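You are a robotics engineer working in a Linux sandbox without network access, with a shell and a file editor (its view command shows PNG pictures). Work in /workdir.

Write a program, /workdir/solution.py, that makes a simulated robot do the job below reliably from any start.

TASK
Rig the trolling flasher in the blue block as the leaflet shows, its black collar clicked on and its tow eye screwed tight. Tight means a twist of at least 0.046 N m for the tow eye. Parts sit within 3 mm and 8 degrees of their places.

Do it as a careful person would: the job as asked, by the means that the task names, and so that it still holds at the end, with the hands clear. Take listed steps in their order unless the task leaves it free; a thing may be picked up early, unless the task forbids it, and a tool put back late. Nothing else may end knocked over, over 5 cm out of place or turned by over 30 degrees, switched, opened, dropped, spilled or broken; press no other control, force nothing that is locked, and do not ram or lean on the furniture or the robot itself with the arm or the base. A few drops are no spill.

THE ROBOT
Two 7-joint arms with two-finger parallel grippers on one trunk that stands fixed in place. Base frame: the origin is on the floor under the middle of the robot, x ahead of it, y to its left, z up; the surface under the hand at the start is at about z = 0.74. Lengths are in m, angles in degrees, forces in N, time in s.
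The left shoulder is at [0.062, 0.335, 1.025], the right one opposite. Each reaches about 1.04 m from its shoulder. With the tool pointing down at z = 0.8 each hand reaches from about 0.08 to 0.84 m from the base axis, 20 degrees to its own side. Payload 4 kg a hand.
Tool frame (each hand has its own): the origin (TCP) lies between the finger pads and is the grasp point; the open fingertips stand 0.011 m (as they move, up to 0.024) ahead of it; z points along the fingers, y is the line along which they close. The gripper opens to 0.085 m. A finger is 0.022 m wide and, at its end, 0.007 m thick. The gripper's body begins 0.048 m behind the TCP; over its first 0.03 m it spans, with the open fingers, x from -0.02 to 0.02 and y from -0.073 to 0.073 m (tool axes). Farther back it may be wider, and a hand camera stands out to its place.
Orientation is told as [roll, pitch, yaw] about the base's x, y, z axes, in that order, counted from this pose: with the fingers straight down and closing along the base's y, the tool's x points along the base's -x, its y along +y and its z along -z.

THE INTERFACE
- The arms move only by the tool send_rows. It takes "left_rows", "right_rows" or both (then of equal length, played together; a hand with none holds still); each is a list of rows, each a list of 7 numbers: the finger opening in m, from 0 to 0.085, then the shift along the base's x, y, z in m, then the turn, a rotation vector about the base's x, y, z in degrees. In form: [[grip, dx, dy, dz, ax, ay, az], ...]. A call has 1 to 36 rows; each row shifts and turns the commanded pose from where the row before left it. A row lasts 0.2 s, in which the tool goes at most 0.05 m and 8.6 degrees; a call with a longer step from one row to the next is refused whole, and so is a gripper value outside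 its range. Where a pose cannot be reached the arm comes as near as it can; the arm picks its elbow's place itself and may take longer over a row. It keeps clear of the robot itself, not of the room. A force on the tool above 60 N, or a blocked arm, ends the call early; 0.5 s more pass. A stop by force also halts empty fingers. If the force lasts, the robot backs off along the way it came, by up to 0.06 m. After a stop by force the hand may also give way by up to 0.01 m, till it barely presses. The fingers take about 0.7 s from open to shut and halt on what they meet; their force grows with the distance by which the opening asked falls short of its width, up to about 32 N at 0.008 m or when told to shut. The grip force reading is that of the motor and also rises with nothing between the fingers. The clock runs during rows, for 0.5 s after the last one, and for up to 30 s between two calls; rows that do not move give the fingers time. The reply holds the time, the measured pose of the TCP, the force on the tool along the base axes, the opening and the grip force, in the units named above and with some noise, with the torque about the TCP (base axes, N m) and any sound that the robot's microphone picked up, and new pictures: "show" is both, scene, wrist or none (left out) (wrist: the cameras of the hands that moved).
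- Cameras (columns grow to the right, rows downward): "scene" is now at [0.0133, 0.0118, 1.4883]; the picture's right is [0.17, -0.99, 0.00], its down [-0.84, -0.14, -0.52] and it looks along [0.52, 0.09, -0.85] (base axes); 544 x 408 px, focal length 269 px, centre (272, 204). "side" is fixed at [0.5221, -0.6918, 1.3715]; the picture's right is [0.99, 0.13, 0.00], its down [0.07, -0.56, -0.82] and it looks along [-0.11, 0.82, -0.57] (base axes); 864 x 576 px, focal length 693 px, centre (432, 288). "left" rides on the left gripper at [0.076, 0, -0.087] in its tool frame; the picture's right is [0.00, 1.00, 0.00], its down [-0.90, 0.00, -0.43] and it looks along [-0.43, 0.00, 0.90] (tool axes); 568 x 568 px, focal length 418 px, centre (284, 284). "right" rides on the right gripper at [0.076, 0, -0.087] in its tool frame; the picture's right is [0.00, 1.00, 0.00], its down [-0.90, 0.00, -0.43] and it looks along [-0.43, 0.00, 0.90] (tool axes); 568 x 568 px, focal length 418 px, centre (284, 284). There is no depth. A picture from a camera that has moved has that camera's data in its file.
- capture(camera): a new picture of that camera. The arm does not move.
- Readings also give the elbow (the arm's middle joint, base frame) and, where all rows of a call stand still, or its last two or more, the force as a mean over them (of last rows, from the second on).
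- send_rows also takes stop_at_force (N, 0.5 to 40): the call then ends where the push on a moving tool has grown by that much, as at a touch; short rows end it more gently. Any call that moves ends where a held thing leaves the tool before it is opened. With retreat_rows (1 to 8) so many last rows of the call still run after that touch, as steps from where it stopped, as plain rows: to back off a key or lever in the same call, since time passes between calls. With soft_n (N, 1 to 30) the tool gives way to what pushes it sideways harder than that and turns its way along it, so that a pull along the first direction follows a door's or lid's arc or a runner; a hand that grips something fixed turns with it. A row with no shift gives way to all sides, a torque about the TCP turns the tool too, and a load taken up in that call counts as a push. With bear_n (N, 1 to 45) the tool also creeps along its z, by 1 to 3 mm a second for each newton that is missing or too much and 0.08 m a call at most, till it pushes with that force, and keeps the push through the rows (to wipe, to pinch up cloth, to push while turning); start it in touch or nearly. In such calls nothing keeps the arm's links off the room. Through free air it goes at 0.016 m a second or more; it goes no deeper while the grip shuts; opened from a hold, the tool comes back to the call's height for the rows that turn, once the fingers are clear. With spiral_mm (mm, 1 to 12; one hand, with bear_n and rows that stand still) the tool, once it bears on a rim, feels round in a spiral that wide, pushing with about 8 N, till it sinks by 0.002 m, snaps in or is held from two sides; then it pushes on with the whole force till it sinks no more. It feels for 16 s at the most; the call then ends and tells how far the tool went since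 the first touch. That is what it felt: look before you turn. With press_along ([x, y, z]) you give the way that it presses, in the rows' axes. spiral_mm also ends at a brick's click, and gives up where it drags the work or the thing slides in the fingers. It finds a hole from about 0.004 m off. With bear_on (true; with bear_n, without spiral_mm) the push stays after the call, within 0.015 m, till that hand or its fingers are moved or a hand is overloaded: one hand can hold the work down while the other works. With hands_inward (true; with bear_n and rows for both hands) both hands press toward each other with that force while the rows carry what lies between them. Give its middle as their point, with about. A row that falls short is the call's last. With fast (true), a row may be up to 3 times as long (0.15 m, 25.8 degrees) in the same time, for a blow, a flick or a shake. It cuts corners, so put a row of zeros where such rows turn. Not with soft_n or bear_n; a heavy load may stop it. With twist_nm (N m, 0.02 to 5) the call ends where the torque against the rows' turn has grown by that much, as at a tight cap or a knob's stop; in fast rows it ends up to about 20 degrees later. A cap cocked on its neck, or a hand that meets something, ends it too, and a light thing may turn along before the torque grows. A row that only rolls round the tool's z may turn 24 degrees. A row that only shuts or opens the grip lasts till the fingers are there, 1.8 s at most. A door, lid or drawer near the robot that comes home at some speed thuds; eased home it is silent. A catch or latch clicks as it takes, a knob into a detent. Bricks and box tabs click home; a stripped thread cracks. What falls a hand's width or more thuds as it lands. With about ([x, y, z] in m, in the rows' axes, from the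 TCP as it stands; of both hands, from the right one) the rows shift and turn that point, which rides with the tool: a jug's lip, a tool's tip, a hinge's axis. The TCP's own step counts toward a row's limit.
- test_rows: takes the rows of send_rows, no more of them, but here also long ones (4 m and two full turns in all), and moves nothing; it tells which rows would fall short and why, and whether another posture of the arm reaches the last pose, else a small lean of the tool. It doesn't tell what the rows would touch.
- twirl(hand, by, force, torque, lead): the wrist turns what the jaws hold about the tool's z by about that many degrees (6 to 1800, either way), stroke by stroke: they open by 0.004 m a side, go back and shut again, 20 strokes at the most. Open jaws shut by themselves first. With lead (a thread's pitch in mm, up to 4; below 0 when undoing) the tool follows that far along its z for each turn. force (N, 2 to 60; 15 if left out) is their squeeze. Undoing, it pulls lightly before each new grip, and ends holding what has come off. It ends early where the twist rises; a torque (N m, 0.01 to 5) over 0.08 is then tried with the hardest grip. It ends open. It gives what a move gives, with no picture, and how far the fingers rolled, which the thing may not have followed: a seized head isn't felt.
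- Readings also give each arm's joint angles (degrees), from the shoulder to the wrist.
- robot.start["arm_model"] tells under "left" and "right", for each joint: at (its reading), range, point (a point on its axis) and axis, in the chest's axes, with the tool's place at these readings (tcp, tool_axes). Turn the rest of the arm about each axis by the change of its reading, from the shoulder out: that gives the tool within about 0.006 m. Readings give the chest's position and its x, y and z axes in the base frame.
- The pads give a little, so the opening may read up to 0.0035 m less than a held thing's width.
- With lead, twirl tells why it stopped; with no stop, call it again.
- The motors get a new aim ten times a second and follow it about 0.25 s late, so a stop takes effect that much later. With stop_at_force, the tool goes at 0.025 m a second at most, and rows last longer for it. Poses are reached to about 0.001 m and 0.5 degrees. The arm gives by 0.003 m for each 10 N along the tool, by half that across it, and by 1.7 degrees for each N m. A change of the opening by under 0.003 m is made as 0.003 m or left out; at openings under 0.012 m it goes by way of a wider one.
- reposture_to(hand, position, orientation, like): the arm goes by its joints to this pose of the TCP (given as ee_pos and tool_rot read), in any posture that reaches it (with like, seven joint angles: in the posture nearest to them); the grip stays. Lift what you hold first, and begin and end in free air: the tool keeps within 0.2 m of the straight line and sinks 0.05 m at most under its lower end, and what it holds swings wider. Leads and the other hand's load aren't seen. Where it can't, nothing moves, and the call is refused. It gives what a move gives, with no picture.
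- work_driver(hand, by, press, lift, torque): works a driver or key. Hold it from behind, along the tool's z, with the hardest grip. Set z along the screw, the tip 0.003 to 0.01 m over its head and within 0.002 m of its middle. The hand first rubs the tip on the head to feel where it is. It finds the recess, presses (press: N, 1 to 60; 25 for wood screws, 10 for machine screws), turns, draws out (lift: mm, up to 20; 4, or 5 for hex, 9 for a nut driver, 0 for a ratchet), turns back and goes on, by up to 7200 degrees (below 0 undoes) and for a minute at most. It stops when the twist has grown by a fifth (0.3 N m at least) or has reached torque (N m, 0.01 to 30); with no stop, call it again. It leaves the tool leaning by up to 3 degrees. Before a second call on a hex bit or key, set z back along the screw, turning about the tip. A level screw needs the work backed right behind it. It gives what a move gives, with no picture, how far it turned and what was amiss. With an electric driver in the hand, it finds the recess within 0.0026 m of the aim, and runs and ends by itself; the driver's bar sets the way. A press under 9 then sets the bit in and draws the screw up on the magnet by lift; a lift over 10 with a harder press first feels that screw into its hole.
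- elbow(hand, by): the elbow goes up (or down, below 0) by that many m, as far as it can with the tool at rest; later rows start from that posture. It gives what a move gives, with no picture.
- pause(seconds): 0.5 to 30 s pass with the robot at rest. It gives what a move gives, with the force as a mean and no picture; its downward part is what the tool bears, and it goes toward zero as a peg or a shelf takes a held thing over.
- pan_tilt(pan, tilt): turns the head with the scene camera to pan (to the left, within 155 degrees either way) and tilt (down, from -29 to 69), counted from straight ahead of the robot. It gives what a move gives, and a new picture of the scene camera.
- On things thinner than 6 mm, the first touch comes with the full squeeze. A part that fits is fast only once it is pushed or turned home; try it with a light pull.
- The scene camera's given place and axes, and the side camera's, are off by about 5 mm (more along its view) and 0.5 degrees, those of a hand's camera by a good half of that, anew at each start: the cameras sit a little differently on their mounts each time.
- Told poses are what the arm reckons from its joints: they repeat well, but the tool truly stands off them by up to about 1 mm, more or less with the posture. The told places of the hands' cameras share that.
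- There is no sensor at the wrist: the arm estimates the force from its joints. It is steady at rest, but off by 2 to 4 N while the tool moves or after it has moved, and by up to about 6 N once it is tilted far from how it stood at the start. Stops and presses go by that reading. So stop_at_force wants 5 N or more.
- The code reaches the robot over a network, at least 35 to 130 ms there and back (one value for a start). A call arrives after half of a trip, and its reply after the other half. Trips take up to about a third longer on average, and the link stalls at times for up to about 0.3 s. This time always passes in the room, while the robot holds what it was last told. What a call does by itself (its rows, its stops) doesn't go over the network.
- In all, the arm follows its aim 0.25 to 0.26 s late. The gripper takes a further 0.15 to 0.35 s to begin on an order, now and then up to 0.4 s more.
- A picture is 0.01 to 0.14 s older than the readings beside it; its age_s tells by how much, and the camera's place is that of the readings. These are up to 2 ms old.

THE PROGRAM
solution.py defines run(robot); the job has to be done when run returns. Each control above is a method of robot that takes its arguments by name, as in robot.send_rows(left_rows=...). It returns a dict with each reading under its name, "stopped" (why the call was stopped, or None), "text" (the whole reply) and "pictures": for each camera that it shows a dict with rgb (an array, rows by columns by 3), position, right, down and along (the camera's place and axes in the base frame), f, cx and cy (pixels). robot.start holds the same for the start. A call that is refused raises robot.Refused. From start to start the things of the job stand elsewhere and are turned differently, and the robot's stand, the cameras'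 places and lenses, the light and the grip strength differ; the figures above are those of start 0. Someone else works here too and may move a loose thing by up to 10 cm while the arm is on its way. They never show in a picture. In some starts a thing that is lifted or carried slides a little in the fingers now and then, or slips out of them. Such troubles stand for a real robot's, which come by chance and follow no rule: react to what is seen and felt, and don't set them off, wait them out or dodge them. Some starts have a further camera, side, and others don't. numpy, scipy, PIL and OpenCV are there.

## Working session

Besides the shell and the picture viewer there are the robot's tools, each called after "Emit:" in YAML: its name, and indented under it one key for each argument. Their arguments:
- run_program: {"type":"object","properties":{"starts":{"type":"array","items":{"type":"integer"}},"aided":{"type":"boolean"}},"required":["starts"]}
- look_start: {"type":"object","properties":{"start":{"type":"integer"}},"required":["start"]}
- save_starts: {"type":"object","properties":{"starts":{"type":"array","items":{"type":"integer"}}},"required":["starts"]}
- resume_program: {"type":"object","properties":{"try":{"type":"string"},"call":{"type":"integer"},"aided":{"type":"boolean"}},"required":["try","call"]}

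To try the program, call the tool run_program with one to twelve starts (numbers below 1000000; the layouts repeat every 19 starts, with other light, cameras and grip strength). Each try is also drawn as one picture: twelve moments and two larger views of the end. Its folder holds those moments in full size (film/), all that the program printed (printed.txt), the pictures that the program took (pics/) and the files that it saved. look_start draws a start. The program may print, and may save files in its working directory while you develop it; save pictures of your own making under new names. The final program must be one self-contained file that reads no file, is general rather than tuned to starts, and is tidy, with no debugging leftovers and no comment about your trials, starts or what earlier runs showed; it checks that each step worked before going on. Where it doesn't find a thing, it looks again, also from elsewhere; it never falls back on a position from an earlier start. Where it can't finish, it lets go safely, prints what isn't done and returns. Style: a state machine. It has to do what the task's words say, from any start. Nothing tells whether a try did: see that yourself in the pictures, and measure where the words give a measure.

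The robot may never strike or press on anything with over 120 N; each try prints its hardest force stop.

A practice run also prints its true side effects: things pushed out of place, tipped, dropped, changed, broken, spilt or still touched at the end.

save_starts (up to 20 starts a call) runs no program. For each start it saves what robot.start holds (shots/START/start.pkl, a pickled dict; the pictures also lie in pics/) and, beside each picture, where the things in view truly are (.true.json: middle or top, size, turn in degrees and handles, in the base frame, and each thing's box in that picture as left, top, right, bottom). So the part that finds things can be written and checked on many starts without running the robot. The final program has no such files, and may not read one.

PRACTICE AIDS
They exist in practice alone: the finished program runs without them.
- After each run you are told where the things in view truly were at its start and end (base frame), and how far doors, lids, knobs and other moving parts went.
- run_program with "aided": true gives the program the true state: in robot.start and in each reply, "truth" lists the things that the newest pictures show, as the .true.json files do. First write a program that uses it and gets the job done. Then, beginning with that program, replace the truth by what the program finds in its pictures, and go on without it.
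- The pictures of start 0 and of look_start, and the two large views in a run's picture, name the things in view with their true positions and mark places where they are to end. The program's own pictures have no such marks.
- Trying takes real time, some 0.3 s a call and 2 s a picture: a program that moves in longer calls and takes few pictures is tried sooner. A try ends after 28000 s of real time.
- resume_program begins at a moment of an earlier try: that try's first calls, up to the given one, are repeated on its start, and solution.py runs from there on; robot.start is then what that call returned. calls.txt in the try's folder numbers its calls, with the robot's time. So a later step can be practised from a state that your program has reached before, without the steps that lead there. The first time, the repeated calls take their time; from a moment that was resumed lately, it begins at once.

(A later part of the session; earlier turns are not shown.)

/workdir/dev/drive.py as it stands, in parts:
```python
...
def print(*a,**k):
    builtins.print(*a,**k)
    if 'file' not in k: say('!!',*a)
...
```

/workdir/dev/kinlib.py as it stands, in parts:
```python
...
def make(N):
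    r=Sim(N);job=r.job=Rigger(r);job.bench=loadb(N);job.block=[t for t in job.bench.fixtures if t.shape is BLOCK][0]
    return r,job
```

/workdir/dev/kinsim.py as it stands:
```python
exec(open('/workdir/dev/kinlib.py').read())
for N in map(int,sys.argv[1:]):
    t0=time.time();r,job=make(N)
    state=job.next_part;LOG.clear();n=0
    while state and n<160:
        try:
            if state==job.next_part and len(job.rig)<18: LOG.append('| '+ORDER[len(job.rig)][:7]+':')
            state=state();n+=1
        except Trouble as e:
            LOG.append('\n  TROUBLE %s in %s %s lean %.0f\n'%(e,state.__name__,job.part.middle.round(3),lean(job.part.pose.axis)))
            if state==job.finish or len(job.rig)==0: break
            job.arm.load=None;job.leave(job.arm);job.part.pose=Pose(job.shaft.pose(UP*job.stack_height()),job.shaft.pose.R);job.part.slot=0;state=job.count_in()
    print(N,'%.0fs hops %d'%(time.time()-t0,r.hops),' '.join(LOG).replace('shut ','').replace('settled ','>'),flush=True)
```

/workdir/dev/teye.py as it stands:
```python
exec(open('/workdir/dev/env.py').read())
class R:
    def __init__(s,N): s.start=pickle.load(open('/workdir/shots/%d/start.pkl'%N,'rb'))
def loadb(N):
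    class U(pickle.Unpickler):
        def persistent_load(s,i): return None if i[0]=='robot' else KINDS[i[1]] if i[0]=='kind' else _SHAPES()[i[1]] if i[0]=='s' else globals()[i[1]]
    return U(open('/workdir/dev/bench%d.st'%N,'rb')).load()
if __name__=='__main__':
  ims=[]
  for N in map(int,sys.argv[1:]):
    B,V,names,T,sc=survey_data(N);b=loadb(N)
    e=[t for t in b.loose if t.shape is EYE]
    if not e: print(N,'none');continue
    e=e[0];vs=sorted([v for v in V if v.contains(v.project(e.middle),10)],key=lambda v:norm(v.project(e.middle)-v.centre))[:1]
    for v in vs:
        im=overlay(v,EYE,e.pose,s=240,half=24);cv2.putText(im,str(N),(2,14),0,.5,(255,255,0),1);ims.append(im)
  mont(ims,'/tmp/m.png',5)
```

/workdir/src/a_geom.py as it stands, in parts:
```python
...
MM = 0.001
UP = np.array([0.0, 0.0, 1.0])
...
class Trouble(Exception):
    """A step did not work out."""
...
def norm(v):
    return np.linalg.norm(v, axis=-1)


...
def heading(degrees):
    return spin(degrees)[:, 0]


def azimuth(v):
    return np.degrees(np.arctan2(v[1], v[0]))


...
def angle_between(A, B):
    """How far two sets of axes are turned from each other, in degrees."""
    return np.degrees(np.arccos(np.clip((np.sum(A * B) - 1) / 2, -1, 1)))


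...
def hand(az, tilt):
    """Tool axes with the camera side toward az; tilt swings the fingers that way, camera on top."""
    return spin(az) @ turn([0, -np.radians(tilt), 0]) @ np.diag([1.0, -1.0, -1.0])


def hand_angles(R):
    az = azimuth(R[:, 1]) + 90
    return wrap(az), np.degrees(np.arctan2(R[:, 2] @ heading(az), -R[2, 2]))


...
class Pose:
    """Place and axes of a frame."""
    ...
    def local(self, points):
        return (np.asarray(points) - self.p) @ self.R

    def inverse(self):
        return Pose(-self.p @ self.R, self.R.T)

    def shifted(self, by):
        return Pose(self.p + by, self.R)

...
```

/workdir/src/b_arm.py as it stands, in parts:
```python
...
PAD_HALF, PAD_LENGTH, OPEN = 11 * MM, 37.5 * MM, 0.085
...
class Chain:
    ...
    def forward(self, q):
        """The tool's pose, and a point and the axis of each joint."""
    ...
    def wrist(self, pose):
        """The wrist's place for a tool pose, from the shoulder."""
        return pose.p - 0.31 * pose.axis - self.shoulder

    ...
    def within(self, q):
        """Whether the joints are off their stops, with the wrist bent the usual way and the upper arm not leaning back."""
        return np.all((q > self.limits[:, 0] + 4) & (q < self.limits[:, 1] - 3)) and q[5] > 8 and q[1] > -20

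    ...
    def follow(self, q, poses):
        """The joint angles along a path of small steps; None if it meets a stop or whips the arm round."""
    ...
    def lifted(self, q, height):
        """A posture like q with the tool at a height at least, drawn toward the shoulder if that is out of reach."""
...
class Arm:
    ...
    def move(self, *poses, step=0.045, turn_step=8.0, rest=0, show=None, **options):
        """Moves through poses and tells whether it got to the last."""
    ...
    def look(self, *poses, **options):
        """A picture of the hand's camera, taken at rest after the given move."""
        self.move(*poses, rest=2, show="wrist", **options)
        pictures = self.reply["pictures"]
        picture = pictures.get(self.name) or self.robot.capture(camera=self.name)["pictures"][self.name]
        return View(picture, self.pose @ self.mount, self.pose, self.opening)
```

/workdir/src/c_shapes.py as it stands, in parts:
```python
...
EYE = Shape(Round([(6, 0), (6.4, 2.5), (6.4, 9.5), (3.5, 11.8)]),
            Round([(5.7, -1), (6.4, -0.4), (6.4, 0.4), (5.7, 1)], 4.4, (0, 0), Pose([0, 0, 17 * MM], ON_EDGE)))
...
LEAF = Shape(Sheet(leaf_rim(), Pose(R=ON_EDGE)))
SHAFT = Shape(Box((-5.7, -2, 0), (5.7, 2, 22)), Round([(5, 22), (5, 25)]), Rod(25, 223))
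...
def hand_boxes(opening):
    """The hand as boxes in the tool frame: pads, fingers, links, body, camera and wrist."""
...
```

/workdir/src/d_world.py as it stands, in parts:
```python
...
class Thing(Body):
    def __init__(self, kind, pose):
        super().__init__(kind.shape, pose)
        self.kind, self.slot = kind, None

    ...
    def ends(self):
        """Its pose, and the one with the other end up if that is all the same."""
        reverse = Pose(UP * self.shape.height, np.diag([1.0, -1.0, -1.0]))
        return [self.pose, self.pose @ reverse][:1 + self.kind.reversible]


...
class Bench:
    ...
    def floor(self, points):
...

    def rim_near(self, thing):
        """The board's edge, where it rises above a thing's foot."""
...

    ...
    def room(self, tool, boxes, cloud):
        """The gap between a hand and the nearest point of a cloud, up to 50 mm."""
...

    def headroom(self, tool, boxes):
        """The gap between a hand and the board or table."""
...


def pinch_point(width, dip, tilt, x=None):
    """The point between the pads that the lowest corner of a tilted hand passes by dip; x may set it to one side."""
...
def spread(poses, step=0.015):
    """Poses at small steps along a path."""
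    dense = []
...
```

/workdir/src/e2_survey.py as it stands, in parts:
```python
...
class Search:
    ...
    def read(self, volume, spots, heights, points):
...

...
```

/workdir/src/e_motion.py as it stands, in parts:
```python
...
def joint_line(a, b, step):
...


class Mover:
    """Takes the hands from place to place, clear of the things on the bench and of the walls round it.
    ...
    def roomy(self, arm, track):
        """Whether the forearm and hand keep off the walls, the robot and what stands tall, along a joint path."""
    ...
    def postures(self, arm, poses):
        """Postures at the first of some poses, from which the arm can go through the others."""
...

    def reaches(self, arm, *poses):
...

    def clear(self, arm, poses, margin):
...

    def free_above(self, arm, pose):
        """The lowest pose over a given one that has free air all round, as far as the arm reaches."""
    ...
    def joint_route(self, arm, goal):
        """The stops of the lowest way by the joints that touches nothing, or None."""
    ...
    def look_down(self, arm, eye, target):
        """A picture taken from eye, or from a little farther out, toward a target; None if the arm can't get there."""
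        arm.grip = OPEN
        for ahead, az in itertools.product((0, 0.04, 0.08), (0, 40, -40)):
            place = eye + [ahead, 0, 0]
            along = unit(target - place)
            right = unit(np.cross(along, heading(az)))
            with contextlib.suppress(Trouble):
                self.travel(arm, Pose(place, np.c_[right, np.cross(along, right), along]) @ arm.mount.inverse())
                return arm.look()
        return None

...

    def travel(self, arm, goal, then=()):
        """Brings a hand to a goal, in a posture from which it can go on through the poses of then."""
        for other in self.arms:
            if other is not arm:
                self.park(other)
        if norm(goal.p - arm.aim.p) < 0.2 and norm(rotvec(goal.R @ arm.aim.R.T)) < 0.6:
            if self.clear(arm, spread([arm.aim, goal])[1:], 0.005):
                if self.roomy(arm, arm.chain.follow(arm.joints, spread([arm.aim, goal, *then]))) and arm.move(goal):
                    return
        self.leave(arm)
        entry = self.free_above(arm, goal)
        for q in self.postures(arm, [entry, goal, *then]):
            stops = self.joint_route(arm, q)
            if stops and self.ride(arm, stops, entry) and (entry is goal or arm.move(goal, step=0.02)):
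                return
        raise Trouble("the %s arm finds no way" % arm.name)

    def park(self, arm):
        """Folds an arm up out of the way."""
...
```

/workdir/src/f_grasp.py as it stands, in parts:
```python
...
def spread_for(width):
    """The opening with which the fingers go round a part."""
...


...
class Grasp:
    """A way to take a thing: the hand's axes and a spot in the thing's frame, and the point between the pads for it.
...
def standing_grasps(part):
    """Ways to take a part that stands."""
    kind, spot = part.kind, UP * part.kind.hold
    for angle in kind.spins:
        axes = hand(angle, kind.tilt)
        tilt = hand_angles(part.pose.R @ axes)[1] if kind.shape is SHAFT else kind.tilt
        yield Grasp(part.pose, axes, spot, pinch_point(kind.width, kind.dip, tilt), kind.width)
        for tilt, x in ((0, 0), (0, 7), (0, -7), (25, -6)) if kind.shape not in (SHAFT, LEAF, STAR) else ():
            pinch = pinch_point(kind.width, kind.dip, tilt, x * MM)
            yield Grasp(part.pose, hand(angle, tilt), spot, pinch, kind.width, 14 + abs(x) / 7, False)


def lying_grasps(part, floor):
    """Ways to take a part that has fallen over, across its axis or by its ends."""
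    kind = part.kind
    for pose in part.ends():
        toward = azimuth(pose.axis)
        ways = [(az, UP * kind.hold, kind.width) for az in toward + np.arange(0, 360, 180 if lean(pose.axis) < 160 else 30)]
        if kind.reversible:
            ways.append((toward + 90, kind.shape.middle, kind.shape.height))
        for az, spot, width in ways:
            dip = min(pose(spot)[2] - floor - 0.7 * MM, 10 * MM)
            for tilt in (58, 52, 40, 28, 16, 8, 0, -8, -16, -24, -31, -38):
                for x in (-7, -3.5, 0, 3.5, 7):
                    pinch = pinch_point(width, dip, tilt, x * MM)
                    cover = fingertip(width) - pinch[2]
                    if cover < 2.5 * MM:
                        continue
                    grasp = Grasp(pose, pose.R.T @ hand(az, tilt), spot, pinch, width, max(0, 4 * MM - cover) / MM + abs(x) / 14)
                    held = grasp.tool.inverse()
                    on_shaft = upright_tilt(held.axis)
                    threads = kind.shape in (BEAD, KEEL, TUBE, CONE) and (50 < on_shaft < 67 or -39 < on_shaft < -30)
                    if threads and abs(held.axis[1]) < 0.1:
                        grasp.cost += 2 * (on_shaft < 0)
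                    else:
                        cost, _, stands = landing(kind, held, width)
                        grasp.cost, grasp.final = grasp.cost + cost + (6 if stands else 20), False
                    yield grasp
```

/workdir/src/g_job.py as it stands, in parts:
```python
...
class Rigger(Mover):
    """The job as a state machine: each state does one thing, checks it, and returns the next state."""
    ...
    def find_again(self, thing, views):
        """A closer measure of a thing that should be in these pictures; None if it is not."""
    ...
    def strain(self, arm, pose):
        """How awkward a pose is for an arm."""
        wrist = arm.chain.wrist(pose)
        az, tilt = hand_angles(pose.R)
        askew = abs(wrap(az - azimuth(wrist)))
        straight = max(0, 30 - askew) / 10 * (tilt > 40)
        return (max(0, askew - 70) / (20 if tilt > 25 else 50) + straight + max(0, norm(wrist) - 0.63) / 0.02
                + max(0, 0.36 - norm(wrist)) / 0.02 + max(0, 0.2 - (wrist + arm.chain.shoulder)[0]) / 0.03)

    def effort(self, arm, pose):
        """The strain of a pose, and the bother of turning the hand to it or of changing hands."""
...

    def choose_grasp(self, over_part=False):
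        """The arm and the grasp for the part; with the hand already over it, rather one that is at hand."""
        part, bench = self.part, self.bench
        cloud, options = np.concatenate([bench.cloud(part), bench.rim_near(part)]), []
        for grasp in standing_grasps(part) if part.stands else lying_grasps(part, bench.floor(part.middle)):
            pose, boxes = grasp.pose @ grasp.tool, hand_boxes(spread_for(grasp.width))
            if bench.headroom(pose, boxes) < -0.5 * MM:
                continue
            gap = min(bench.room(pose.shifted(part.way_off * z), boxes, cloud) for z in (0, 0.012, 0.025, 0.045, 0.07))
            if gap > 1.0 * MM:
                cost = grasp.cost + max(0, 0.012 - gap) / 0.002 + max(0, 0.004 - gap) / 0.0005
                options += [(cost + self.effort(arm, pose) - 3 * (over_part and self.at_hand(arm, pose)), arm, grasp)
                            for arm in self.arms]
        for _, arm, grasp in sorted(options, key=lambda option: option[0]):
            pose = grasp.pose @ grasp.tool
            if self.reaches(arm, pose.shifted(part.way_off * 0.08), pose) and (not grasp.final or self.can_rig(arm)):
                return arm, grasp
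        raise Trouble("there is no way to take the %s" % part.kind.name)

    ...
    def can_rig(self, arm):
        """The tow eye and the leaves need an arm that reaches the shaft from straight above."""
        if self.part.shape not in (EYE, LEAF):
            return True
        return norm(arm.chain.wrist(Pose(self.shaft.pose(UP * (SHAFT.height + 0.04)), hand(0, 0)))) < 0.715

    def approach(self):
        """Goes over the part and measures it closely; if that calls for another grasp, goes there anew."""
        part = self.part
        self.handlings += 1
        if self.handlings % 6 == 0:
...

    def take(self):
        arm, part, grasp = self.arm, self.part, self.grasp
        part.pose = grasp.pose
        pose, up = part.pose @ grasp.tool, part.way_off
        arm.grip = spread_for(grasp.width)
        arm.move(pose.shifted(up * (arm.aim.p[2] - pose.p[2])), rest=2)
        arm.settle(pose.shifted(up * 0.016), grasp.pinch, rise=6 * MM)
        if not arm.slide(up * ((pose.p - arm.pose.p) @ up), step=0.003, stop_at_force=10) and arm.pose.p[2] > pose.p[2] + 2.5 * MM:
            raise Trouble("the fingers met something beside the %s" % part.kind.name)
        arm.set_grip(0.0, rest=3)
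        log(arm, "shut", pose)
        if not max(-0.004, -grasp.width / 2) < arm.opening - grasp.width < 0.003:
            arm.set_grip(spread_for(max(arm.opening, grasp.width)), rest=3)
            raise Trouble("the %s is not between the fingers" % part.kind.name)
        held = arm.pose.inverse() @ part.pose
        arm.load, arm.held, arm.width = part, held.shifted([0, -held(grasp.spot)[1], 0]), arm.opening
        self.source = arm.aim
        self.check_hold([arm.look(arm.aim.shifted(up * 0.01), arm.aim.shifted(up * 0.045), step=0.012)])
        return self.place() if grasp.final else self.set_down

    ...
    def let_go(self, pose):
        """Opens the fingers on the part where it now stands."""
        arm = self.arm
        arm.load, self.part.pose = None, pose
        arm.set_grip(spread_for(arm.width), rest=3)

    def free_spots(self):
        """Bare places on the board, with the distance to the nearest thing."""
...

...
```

```bash
cd /workdir && cat > dev/kd.py <<'E'
exec(open('/workdir/dev/kinlib.py').read())
_t=Mover.travel
def travel(self,arm,goal,then=()):
    try: _t(self,arm,goal,then)
    except Trouble:
        entry=self.free_above(arm,goal)
        print('FAIL',arm.name,goal.p,np.round(hand_angles(goal.R)),'entry',entry.p,'now',arm.joints.round(),arm.aim.p)
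        for q in arm.chain.postures(entry):
            tr=arm.chain.follow(q,spread([entry,goal,*then]))
            print('   q',q.round(),'follow',tr is not None,'roomy',self.roomy(arm,tr),'route',self.joint_route(arm,q) is not None)
        raise
Mover.travel=travel
exec(open('/workdir/dev/kinsim.py').read().split('\n',1)[1].replace("print(N,'%.0fs","0 and print(N,'%.0fs"))
E
(python3 dev/kd.py 4 > /tmp/a.txt 2>&1 &  python3 dev/kd.py 5 7 > /tmp/b.txt 2>&1; wait); cat /tmp/a.txt /tmp/b.txt
```

```text
FAIL right [0.2731 0.0147 0.8386] [120.  52.] entry [0.2731 0.0147 0.8386] now [-13.  40.  -1. 121. -64.  58. 157.] [ 0.4246 -0.1615  0.8625]
   q [ 21.  43.   0. 124. -72.  55. 163.] follow False roomy False route False
   q [ 36.  44.  20. 124. -77.  68. 167.] follow False roomy False route False
   q [  7.  45. -20. 123. -64.  43. 157.] follow False roomy False route False
   q [ 53.  51.  45. 125. -82.  87. 171.] follow False roomy False route True
   q [ -9.  54. -45. 123. -41.  26. 135.] follow True roomy True route False
FAIL left [ 0.3194 -0.4022  0.841 ] [-47.  52.] entry [ 0.3194 -0.4022  0.841 ] now [ 0.  0.  0. 52.  0. 95.  0.] [0.476  0.3287 1.3795]
   q [  80.   56.    0.   82.   99.   26. -122.] follow True roomy False route False
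   q [  91.   57.   20.   82.   91.   13. -125.] follow True roomy False route False
   q [  69.   58.  -20.   81.  106.   38. -117.] follow True roomy False route False
   q [  58.   65.  -45.   80.  116.   54. -108.] follow True roomy False route False
The flasher is rigged.
FAIL right [0.4832 0.3221 0.8424] [ 0. 52.] entry [0.4832 0.3221 0.8424] now [ 12.  39.  -1. 122. -96.  47. 156.] [ 0.4622 -0.0102  0.8626]
   q [  74.   70.    0.   46.   59.   63. -102.] follow True roomy False route True
   q [ 81.  70.  20.  47.  38.  56. -96.] follow True roomy False route False
   q [  68.   71.  -20.   46.   77.   71. -106.] follow True roomy False route True
   q [ 89.  74.  45.  48.  10.  52. -83.] follow True roomy False route False
   q [  61.   76.  -45.   45.   99.   81. -106.] follow True roomy False route True
The flasher is rigged.
FAIL left [0.4698 0.0609 1.024 ] [-90.  51.] entry [0.4698 0.0609 1.024 ] now [  65.   61.  -21.   68.   57.   95. -144.] [ 0.3898 -0.0863  0.8585]
   q [  4.  23.   0. 105. -59.  65. 120.] follow True roomy True route False
   q [ 19.  23.  20. 106. -64.  71. 123.] follow True roomy True route False
   q [-11.  24. -20. 105. -53.  58. 114.] follow True roomy True route False
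   q [ 36.  27.  45. 106. -71.  82. 128.] follow True roomy True route False
   q [-27.  30. -45. 104. -40.  49. 104.] follow True roomy True route False
The flasher is rigged.
```

```bash
cd /workdir && python3 - <<'E'
s=open('src/g_job.py').read()
a=s.index("    def choose_grasp(self"); b=s.index("    def take(self):")
s=s[:a]+'''    def grasps(self):
        """The arms and grasps that can take the part, the best first; once it is measured, rather those at hand."""
        part, bench = self.part, self.bench
        cloud, options = np.concatenate([bench.cloud(part), bench.rim_near(part)]), []
        for grasp in standing_grasps(part) if part.stands else lying_grasps(part, bench.floor(part.middle)):
            pose, boxes = grasp.pose @ grasp.tool, hand_boxes(spread_for(grasp.width))
            if bench.headroom(pose, boxes) < -0.5 * MM:
                continue
            gap = min(bench.room(pose.shifted(part.way_off * z), boxes, cloud) for z in (0, 0.012, 0.025, 0.045, 0.07))
            if gap > 1.0 * MM:
                cost = grasp.cost + max(0, 0.012 - gap) / 0.002 + max(0, 0.004 - gap) / 0.0005
                options += [(cost + self.effort(arm, pose) - 3 * self.at_hand(arm, pose), arm, grasp) for arm in self.arms]
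        for _, arm, grasp in sorted(options, key=lambda option: option[0]):
            pose = grasp.pose @ grasp.tool
            if self.reaches(arm, pose.shifted(part.way_off * 0.08), pose) and (not grasp.final or self.can_rig(arm)):
                yield arm, grasp

    def at_hand(self, arm, pose):
        return self.part.measured and arm is self.arm and angle_between(pose.R, arm.aim.R) < 20

    def can_rig(self, arm):
        """The tow eye and the leaves need an arm that reaches the shaft from straight above."""
        if self.part.shape not in (EYE, LEAF):
            return True
        return norm(arm.chain.wrist(Pose(self.shaft.pose(UP * (SHAFT.height + 0.04)), hand(0, 0)))) < 0.715

    def approach(self):
        """Goes over the part and measures it closely; if that calls for another grasp, goes there anew."""
        part = self.part
        self.handlings += 1
        if self.handlings % 12 == 0:
            raise Trouble("the %s does not come to lie as it should" % part.kind.name)
        for arm, grasp in itertools.islice(self.grasps(), 20):
            if self.at_hand(arm, grasp.pose @ grasp.tool):
                self.grasp = grasp
                return self.take
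            if self.inspect(arm, grasp.pose @ grasp.tool, grasp.pose(grasp.spot)):
                return self.approach
        for arm in self.arms * (not part.measured):
            if self.inspect(arm, Pose(part.middle + UP * 0.02, hand(azimuth(part.middle - arm.chain.shoulder), 0)), part.middle):
                return self.approach
        raise Trouble("there is no way to take the %s" % part.kind.name)

    def inspect(self, arm, pose, spot):
        """Measures the part from two places over a pose of the hand, and tells whether the arm got there."""
        part, arm.grip = self.part, OPEN
        for rise in max(0.02, part.cloud[:, 2].max() - spot[2] + 0.012) + np.arange(0, 0.12, 0.015):
            looks = [pose.shifted(UP * (rise + z) + side * pose.R[:, 1]) for z, side in ((0.03, 0.028), (0.01, -0.02))]
            if self.clear(arm, [*looks, pose.shifted(UP * (rise + 0.01))], 0.005):
                break
        if not self.go(arm, looks[0], [looks[1], pose]):
            return False
        self.arm = arm
        found = self.find_again(part, [arm.look(), arm.look(looks[1])])
        if not found:
            raise Trouble("the %s is not where it was" % part.kind.name)
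        part.measured, part.pose = norm(found.middle - part.middle) < 0.012, found.pose
        return True

'''+s[b:]
s=s.replace("        arm.load, self.part.pose = None, pose\n","        arm.load, self.part.pose, self.part.measured = None, pose, False\n")
s=s.replace("""        return (max(0, askew - 70) / (20 if tilt > 25 else 50) + straight + max(0, norm(wrist) - 0.63) / 0.02
""","""        crossed = max(0, -(wrist + arm.chain.shoulder)[1] * np.sign(arm.chain.shoulder[1]) - 0.03) / 0.05
        return (max(0, askew - 70) / (20 if tilt > 25 else 50) + straight + crossed + max(0, norm(wrist) - 0.63) / 0.02
""")
open('src/g_job.py','w').write(s)
s=open('src/d_world.py').read()
s=s.replace("self.kind, self.slot = kind, None","self.kind, self.slot, self.measured = kind, None, False")
open('src/d_world.py','w').write(s)
s=open('src/e_motion.py').read()
s=s.replace('''    def travel(self, arm, goal, then=()):
        """Brings a hand to a goal, in a posture from which it can go on through the poses of then."""
''','''    def go(self, arm, goal, then=()):
        """Brings a hand to a goal, in a posture from which it can go on through the poses of then; tells if it did."""
''').replace("""and arm.move(goal):
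                    return
""","""and arm.move(goal):
                    return True
""").replace("""                return
        raise Trouble("the %s arm finds no way" % arm.name)
""","""                return True
        return False

    def travel(self, arm, goal, then=()):
        if not self.go(arm, goal, then):
            raise Trouble("the %s arm finds no way" % arm.name)
""").replace("""            with contextlib.suppress(Trouble):
                self.travel(arm, Pose(place, np.c_[right, np.cross(along, right), along]) @ arm.mount.inverse())
                return arm.look()
""","""            if self.go(arm, Pose(place, np.c_[right, np.cross(along, right), along]) @ arm.mount.inverse()):
                return arm.look()
""")
open('src/e_motion.py','w').write(s)
s=open('src/f_grasp.py').read()
s=s.replace("for x in (-7, -3.5, 0, 3.5, 7):","for x in (-7, -3.5, 0, 3.5, 7) + (-8.5, 8.5) * (tilt == 0):")
s=s.replace("for tilt, x in ((0, 0), (0, 7), (0, -7), (25, -6)) if","for tilt, x in ((0, 0), (0, 7), (0, -7), (0, 8.5), (0, -8.5), (25, -6)) if")
s+='''    for az, x in itertools.product(range(0, 360, 15), (-8.5, 0, 8.5)):
        across = (part.cloud - part.middle) @ heading(az + 90)
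        spot = part.middle + heading(az + 90) * (across.max() + across.min()) / 2
        pinch = pinch_point(np.ptp(across), spot[2] - floor - 0.7 * MM, 0, x * MM)
        yield Grasp(part.pose, part.pose.R.T @ hand(az, 0), part.pose.local(spot), pinch, np.ptp(across), 45, False)
'''
s=s.replace('''"""Ways to take a part that has fallen over, across its axis or by its ends."""''','''"""Ways to take a part that has fallen over: across its axis, by its ends or, if nothing else fits, askew."""''')
open('src/f_grasp.py','w').write(s)
s=open('dev/kinlib.py').read()
s=s.replace("job.bench=loadb(N);","job.bench=loadb(N);[setattr(t,'measured',False) for t in job.bench.loose];")
open('dev/kinlib.py','w').write(s)
E
(python3 dev/kinsim.py 0 1 7 8 9 10 11 12 > /tmp/a.txt 2>&1 &  python3 dev/kinsim.py 4 5 13 14 15 16 17 18 > /tmp/b.txt 2>&1; wait); cat /tmp/a.txt /tmp/b.txt | grep -v rigged
```

```text
0 64s hops 78 | shaft: l(-90,-32) in l(-90,59) | keel we: l(59,52) >l(10,51) | green b: l(-90,52) >l(-70,53) | star bu: l(-75,51) >l(-70,53) | disc st: l(-89,52) >l(-90,53) | collar: l(-75,51) >l(-70,53) | red bea: l(0,52) >l(10,51) | leaf ca: l(26,51) >l(0,52) | core tu: l(0,52) >l(10,51) | leaf: r(0,-8) in r(-90,-6) | leaf: r(-3,-8) in r(179,-8) turned -60 r(119,-8) | leaf: r(0,-8) in r(-60,-7) turned -75 r(-135,-7) | leaf: r(0,-8) in r(-45,-7) turned -45 r(-90,-6) | leaf ho: r(101,52) >r(80,50) | red bea: l(90,0) set down l(25,-2) l(25,-30) >l(10,59) | nose co: l(-75,51) >l(-70,53) | green b: l(-89,0) set down l(-76,-1) l(-92,-30) >l(-80,61) | tow eye: r(153,-7) set down r(85,61) r(86,0)
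1 60s hops 93 | shaft: l(-90,-32) in l(-90,59) | keel we: r(74,51) >r(70,50) | green b: r(-15,52) >r(10,51) | star bu: r(85,51) >r(70,50) | disc st: l(-89,52) >l(-90,53) | collar: r(89,51) >r(70,50) | red bea: r(104,52) >r(70,50) | leaf ca: l(-57,51) >l(-60,53) | core tu: l(0,52) >l(0,52) | leaf: r(0,-8) in r(-90,-6) | leaf: r(0,-8) in r(179,-8) turned -30 r(149,-8) | leaf: r(-1,-8) in r(-30,-7) turned 75 r(44,-8) | leaf: r(-2,-8) in r(134,-8) turned -45 r(89,-9) | leaf ho: r(73,52) >r(70,50) | red bea: r(-179,0) set down r(86,2) l(-138,-23) >l(-80,67) | nose co: l(-90,51) >l(-70,53) | green b: l(-90,0) set down l(-82,-2) l(-97,51) >l(-70,53) | tow eye: l(87,-7) set down l(33,61) l(40,0)
7 54s hops 84 | shaft: l(-90,-32) in l(-89,56) | keel we: l(-165,51) >l(-89,50) | green b: l(-120,51) >l(-89,50) | star bu: r(15,0) set down r(9,2) l(-124,-23) set down l(-85,61) l(-113,51) >l(-89,50) | disc st: l(-90,52) >l(-89,50) | collar: l(-90,52) >l(-89,50) | red bea: l(-15,0) set down l(-38,-2) l(-113,51) >l(-89,50) | leaf ca: l(-70,51) >l(-104,51) | core tu: l(-1,51) >l(-89,50) | leaf: r(0,-8) in r(0,-8) | leaf: r(0,-8) in r(90,-6) | leaf: r(-1,-8) in r(-89,-9) | leaf: r(-1,-8) in r(-179,-7) | leaf ho: l(-93,52) >l(-89,50) | red bea: l(-120,51) >l(-89,50) | nose co: l(-90,52) >l(-89,50) | green b: r(104,52) >r(90,53) | tow eye: r(89,0)
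8 65s hops 97 | shaft: r(-90,-32) in r(89,58) | keel we: r(44,52) >r(89,52) | green b: r(0,25) set down r(58,26) r(88,51) >r(89,52) | star bu: r(160,52) >r(89,52) | disc st: l(-90,52) >l(-90,51) | collar: l(29,51) >l(-90,51) | red bea: l(-45,52) >l(-90,51) | leaf ca: l(-89,51) >l(-90,51) | core tu: l(0,52) >l(-90,51) | leaf: r(0,-8) in r(0,-7) | leaf: r(0,-8) in r(89,-7) | leaf: r(-1,-8) in r(-90,-8) | leaf: r(-1,-8) in r(179,-8) | leaf ho: r(-139,51) >r(89,52) | red bea: l(-105,52) >l(-90,51) | nose co: l(-90,52) >l(-90,51) | green b: l(-75,51) >l(-90,51) | tow eye: r(90,-7) set down r(-7,61) r(-7,0)
9 63s hops 98 | shaft: r(-89,-31) in r(89,57) | keel we: r(90,52) >r(70,51) | green b: r(0,0) set down r(-24,-2) r(-39,52) >r(0,52) | star bu: r(89,52) >r(70,51) | disc st: l(-89,53) >l(-90,52) | collar: l(15,52) >l(-10,52) | red bea: r(-179,0) set down r(75,-1) r(90,51) >r(70,51) | leaf ca: r(26,51) 
  TROUBLE the right arm finds no way in thread [0.583 0.13  0.775] lean 0
 | core tu: l(0,51) >l(-10,52) | leaf: r(-1,-8) in r(-90,-7) | leaf: r(-4,-8) in r(179,-8) turned 15 r(-165,-8) | leaf: r(0,-8) in r(104,-8) turned -60 r(44,-8) | leaf: r(-1,-8) in r(-45,-7) turned -45 r(-90,-7) | leaf ho: r(-47,52) >r(0,52) | red bea: l(2,-30) >l(-70,61) | nose co: l(-89,51) >l(-70,52) | green b: l(-89,51) >l(-70,52) | tow eye: r(-55,-7) set down r(71,61) r(69,0)
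10 46s hops 53 | shaft: l(-90,-32) in l(-89,58) | keel we: l(-104,51) >l(-69,51) | green b: l(-104,51) >l(-69,51) | star bu: l(-48,52) >l(-69,51) | disc st: l(-89,52) >l(-89,52) | collar: l(-59,52) >l(-69,51) | red bea: l(-74,51) >l(-69,51) | leaf ca: l(-60,52) >l(-119,52) | core tu: l(0,52) >l(9,51) | leaf: r(-2,-8) in r(-89,-7) | leaf: r(0,-8) in r(-179,-7) turned -60 r(120,-7) | leaf: r(0,-8) in r(-59,-8) turned -75 r(-134,-7) | leaf: r(-2,-8) in r(-44,-8) turned 45 r(0,-8) | leaf ho: r(-51,51) >r(19,51) | red bea: r(75,52) >r(79,51) | nose co: r(105,52) >r(79,51) | green b: l(-74,51) >l(-69,51) | tow eye: 
  TROUBLE there is no way to take the tow eye in approach [0.596 0.028 0.765] lean 88

11 48s hops 82 | shaft: r(-90,-32) in r(89,58) | keel we: r(74,52) >r(69,52) | green b: r(89,52) >r(69,52) | star bu: r(69,52) >r(69,52) | disc st: r(0,51) >r(89,52) | collar: r(104,52) >r(69,52) | red bea: l(14,51) >l(-19,52) | leaf ca: l(-154,24) >l(-15,52) | core tu: l(0,52) >l(-19,52) | leaf: r(0,-8) in r(0,-7) | leaf: r(-2,-8) in r(89,-7) | leaf: r(-2,-7) in r(-90,-8) | leaf: r(-2,-8) in r(179,-8) | leaf ho: r(-65,52) >r(-9,52) | red bea: r(104,51) >r(69,52) | nose co: r(89,51) >r(69,52) | green b: r(74,52) >r(69,52) | tow eye: r(-155,-7) set down r(99,61) r(91,0)
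12 52s hops 89 | shaft: l(-90,-32) in l(-90,58) | keel we: l(-45,51) >l(-79,52) | green b: l(-75,51) >l(-79,52) | star bu: r(89,51) >r(80,51) | disc st: l(-89,52) >l(-90,52) | collar: r(104,52) >r(80,51) | red bea: r(0,0) set down r(-3,-1) r(116,51) >r(80,51) | leaf ca: r(96,52) >r(74,51) | core tu: r(0,52) >r(80,51) | leaf: r(-2,-8) in r(-90,-7) turned -15 r(-105,-7) | leaf: r(-3,-8) in r(-15,-7) | leaf: r(0,-7) in r(164,-8) turned 45 r(-150,-7) | leaf: r(-1,-8) in r(119,-8) turned -30 r(89,-8) | leaf ho: r(85,52) >r(80,51) | red bea: l(-45,52) >l(-79,52) | nose co: l(-90,51) >l(-79,52) | green b: l(-75,51) >l(-79,52) | tow eye: l(-102,-7) set down l(-67,61) l(-67,0)
4 46s hops 72 | shaft: r(-90,-32) in r(90,57) | keel we: r(90,51) >r(89,51) | green b: r(135,51) >r(89,51) | star bu: r(179,52) >r(89,51) | disc st: l(-89,52) >l(-89,52) | collar: l(-119,51) >l(-90,52) | red bea: l(-105,52) >l(-90,52) | leaf ca: l(-83,51) >l(-104,52) | core tu: l(0,52) >l(-80,52) | leaf: r(0,-8) in r(0,-8) | leaf: r(-1,-8) in r(90,-8) | leaf: r(-1,-8) in r(-89,-7) | leaf: r(-3,-8) in r(-179,-7) | leaf ho: r(72,52) >r(89,51) | red bea: l(179,-7) set down l(-86,61) l(-86,51) >l(-90,52) | nose co: l(-89,52) >l(-90,52) | green b: l(-119,52) >l(-90,52) | tow eye: r(43,0)
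5 47s hops 69 | shaft: l(-90,-31) in l(-90,58) | keel we: l(-105,52) >l(-79,52) | green b: l(-105,51) >l(-79,52) | star bu: l(-122,51) >l(-79,52) | disc st: l(-89,52) >l(-90,52) | collar: r(89,51) >r(80,51) | red bea: r(119,52) >r(80,51) | leaf ca: r(87,52) >r(14,51) | core tu: r(0,52) >r(80,51) | leaf: r(-1,-8) in r(-90,-7) turned -15 r(-105,-7) | leaf: r(2,-8) in r(-15,-7) | leaf: r(0,-8) in r(164,-8) turned 45 r(-150,-7) | leaf: r(-1,-8) in r(119,-8) turned -30 r(89,-8) | leaf ho: l(-93,52) >l(-79,52) | red bea: r(-1,-23) >r(80,64) | nose co: r(104,52) >r(80,51) | green b: r(89,52) >r(80,51) | tow eye: r(-15,-7) set down r(100,61) l(-75,0)
13 58s hops 81 | shaft: r(-90,-32) in r(89,57) | keel we: r(30,-30) >r(130,60) | green b: l(-105,52) >l(-90,52) | star bu: r(86,52) >r(89,51) | disc st: l(-90,52) >l(-90,52) | collar: l(74,52) >l(-90,52) | red bea: r(44,0) set down r(29,-1) r(89,51) >r(89,51) | leaf ca: r(9,51) >r(89,51) | core tu: l(0,52) >l(-90,52) | leaf: r(0,-8) in r(89,-8) | leaf: r(0,-8) in r(0,-8) | leaf: r(0,-8) in r(-90,-7) | leaf: r(-2,-8) in r(179,-7) | leaf ho: r(71,52) >r(89,51) | red bea: r(89,52) >r(89,51) | nose co: r(104,52) >r(89,51) | green b: r(74,51) >r(89,51) | tow eye: r(91,57) set down r(85,-13) r(86,0)
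14 58s hops 80 | shaft: r(-90,-32) in r(89,57) | keel we: l(-105,52) >l(-90,52) | green b: l(-120,51) >l(-90,52) | star bu: r(-129,-30) set down r(67,53) r(91,51) >r(89,51) | disc st: l(-90,52) >l(-90,52) | collar: l(-105,51) >l(-90,52) | red bea: l(-75,51) >l(-80,52) | leaf ca: l(-81,51) >l(-120,52) | core tu: l(-2,52) >l(-80,52) | leaf: r(0,-8) in r(0,-8) | leaf: r(-1,-8) in r(89,-8) | leaf: r(0,-8) in r(-90,-7) | leaf: r(-1,-8) in r(179,-7) | leaf ho: r(-135,51) >r(89,51) | red bea: r(74,52) >r(89,51) | nose co: l(-90,52) >l(-90,52) | green b: l(-90,51) >l(-90,52) | tow eye: l(162,-7) set down l(-85,61) l(-74,0)
15 54s hops 75 | shaft: r(-89,-31) in r(89,58) | keel we: r(89,52) >r(59,51) | green b: l(-90,51) >l(-79,51) | star bu: l(-75,51) >l(-79,51) | disc st: l(-89,52) >l(-90,51) | collar: l(3,11) set down l(9,-2) l(9,51) >l(-19,51) | red bea: l(-75,51) >l(-79,51) | leaf ca: l(-71,52) >l(-75,51) | core tu: l(0,52) >l(-19,51) | leaf: r(0,-8) in r(-90,-8) | leaf: r(-1,-8) in r(89,-7) | leaf: r(-1,-8) in r(179,-7) turned -30 r(149,-7) | leaf: r(-1,-8) in r(-30,-8) turned 30 r(0,-8) | leaf ho: l(-94,52) >l(-79,51) | red bea: l(-75,52) >l(-79,51) | nose co: l(-90,51) >l(-79,51) | green b: l(-105,52) >l(-79,51) | tow eye: r(-48,-7) set down r(62,61) r(63,0)
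16 55s hops 83 | shaft: r(-90,-32) in r(89,57) | keel we: r(119,51) >r(90,51) | green b: l(-30,52) >l(-89,52) | star bu: r(85,51) >r(90,51) | disc st: l(-90,52) >l(-90,52) | collar: l(-120,51) >l(-89,52) | red bea: r(-60,52) >r(90,51) | leaf ca: r(29,51) >r(119,51) | core tu: l(0,51) >l(-89,52) | leaf: r(0,-8) in r(0,-7) | leaf: r(-2,-8) in r(89,-8) | leaf: r(0,-8) in r(-90,-7) | leaf: r(0,-8) in r(179,-8) | leaf ho: r(-151,21) >r(90,51) | red bea: r(74,52) >r(90,51) | nose co: l(-90,52) >l(-89,52) | green b: r(0,0) set down r(-20,-1) r(-20,-30) >r(90,59) | tow eye: r(179,-7) 
  TROUBLE there is no room to set the tow eye down in set_down [ 0.285 -0.081  0.765] lean 88

17 49s hops 74 | shaft: l(-89,-32) in l(-89,57) | keel we: l(27,-23) 
  TROUBLE there is no way to the shaft in thread [0.291 0.104 0.766] lean 87
 | green b: r(105,52) >r(80,52) | star bu: r(118,52) >r(80,52) | disc st: l(-89,52) >l(-89,51) | collar: l(-74,52) >l(-79,51) | red bea: r(134,52) >r(80,52) | leaf ca: r(90,51) >r(90,52) | core tu: r(0,52) >r(80,52) | leaf: r(-1,-7) in r(0,-8) | leaf: r(0,-7) in r(90,-7) | leaf: r(-1,-7) in r(-89,-8) | leaf: r(-1,-8) in r(-179,-7) | leaf ho: l(-95,52) >l(-79,51) | red bea: l(75,52) >l(0,51) | nose co: l(-89,51) >l(-79,51) | green b: r(105,52) >r(80,52) | tow eye: r(101,15) set down r(106,13) r(106,-7) 
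  TROUBLE there is no room to set the tow eye down in set_down [0.354 0.113 0.764] lean 90

18 44s hops 86 | shaft: l(-90,-32) in l(-89,58) | keel we: l(104,52) >l(-80,52) | green b: l(-15,51) >l(-80,52) | star bu: r(85,51) >r(80,51) | disc st: l(-89,51) >l(-89,52) | collar: l(-75,51) >l(-80,52) | red bea: l(-15,52) >l(-80,52) | leaf ca: l(-57,52) >l(-119,52) | core tu: l(-2,52) >l(-80,52) | leaf: r(0,-8) in r(-89,-7) turned -30 r(-119,-7) | leaf: r(0,-8) in r(-29,-7) | leaf: r(0,-8) in r(150,-8) turned 75 r(-134,-7) | leaf: r(-1,-8) in r(134,-8) turned -45 r(90,-8) | leaf ho: l(-92,52) >l(-80,52) | red bea: l(-75,51) >l(-80,52) | nose co: l(-90,51) >l(-80,52) | green b: r(89,52) >r(80,51) | tow eye: r(165,-7) set down r(100,61) l(-65,0)
```

```bash
cd /workdir && cat > dev/kd.py <<'E'
exec(open('/workdir/dev/kinlib.py').read())
def why(self,arm,stops):
    if any(q is None for q in stops): return 'none'
    track = np.concatenate([joint_line(a, b, 2.5) for a, b in zip(stops, stops[1:])])
    if not self.roomy(arm, track): return 'roomy'
    if not all(arm.chain.within(q) for q in stops[1:]): return 'within'
    tools = [arm.chain.forward(q)[0] for q in track]
    ends = np.array([arm.chain.forward(stops[0])[0].p, tools[-1].p])
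    for i,tool in enumerate(tools):
        if not self.clear(arm, [tool], min(0.025, norm(ends - tool.p).min() / 4)): return 'clear %d/%d'%(i,len(tools))
    return 'ok'
_t=Mover.travel
def travel(self,arm,goal,then=()):
    try: _t(self,arm,goal,then)
    except Trouble:
        entry=self.free_above(arm,goal)
        print('FAIL',arm.name,goal.p,np.round(hand_angles(goal.R)),'entry',entry.p,'now',arm.joints.round(),arm.aim.p)
        for q in arm.chain.postures(entry):
            tr=arm.chain.follow(q,spread([entry,goal,*then]))
            print('   q',q.round(),'follow',tr is not None,'roomy',self.roomy(arm,tr),[why(self,arm,[arm.joints,arm.chain.lifted(arm.joints,h),arm.chain.lifted(q,h),q]) for h in (.9,.98,1.05,1.11,1.17)])
        raise
Mover.travel=travel
_s=Rigger.set_down
def set_down(self):
    try: return _s(self)
    except Trouble:
        arm,part=self.arm,self.part
        print(arm.name,len(self.free_spots()),self.bench.board.p)
        raise
Rigger.set_down=set_down
exec(open('/workdir/dev/kinsim.py').read().split('\n',1)[1].replace("print(N,'%.0fs","0 and print(N,'%.0fs"))
E
(python3 dev/kd.py 9 > /tmp/a.txt 2>&1 &  python3 dev/kd.py 16 > /tmp/b.txt 2>&1; wait); cat /tmp/a.txt /tmp/b.txt; python3 -c "
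exec(open('/workdir/dev/kinlib.py').read())
for N in range(19):
    r,job=make(N);print(N,job.block.pose.p.round(3),[(t.kind.name,(t.middle-job.block.pose.p)[:2].round(3).tolist()) for t in job.bench.loose if norm((t.middle-job.block.pose.p)[:2])<.125 and t.shape is not SHAFT])"
```

```text
FAIL right [ 0.4949 -0.051   1.0438] [45. 52.] entry [ 0.4949 -0.051   1.0438] now [  47.   45.   -4.  105.  133.   28. -150.] [0.5729 0.1253 0.8585]
   q [ 23.   6.   0. 125. -93.  17. 108.] follow True roomy True ['clear 12/105', 'within', 'roomy', 'roomy', 'roomy']
   q [ 41.   6.  20. 126. -93.  20. 108.] follow True roomy True ['clear 12/105', 'within', 'roomy', 'roomy', 'roomy']
   q [  4.   7. -20. 124. -93.  14. 109.] follow True roomy True ['clear 12/105', 'within', 'roomy', 'roomy', 'roomy']
   q [ 63.   7.  45. 126. -93.  23. 107.] follow True roomy True ['clear 12/105', 'within', 'roomy', 'roomy', 'roomy']
   q [-17.  10. -45. 124. -93.   9. 110.] follow False roomy False ['clear 13/106', 'within', 'roomy', 'roomy', 'roomy']
The flasher is rigged.
right 559 [ 0.3848 -0.0402  0.758 ]
The flasher is rigged.
0 [0.525 0.06  0.76 ] []
1 [0.524 0.011 0.759] [('leaf carrier', [0.038, 0.109]), ('green bead', [-0.119, -0.032]), ('tow eye', [0.106, 0.028])]
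2 [ 0.524 -0.04   0.759] [('red bead', [-0.107, 0.01]), ('green bead', [0.006, 0.09])]
3 [ 0.525 -0.09   0.759] []
4 [ 0.424 -0.09   0.76 ] [('leaf carrier', [0.046, 0.109]), ('green bead', [0.083, -0.068])]
5 [0.475 0.06  0.76 ] [('green bead', [0.067, -0.083])]
6 [ 0.473 -0.039  0.759] [('red bead', [-0.039, -0.096]), ('green bead', [0.02, 0.072])]
7 [0.424 0.009 0.759] [('red bead', [0.064, -0.057]), ('green bead', [-0.026, -0.087])]
8 [ 0.425 -0.09   0.76 ] [('green bead', [0.069, 0.091])]
9 [ 0.576 -0.039  0.758] [('tow eye', [-0.013, -0.082])]
10 [0.525 0.06  0.76 ] [('green bead', [-0.011, 0.11]), ('tow eye', [0.071, -0.032])]
11 [ 0.524 -0.09   0.76 ] [('red bead', [0.013, -0.12])]
12 [0.474 0.06  0.76 ] [('red bead', [0.082, -0.002]), ('tow eye', [-0.003, -0.096])]
13 [ 0.425 -0.04   0.76 ] [('green bead', [0.078, -0.036])]
14 [ 0.424 -0.09   0.76 ] [('red bead', [0.074, 0.066]), ('green bead', [-0.042, 0.083])]
15 [ 0.575 -0.09   0.759] [('leaf carrier', [0.016, 0.113]), ('green bead', [0.088, -0.083])]
16 [ 0.425 -0.04   0.76 ] []
17 [0.475 0.01  0.76 ] [('green bead', [0.087, -0.005]), ('tow eye', [0.076, -0.078])]
18 [0.475 0.061 0.759] []
```

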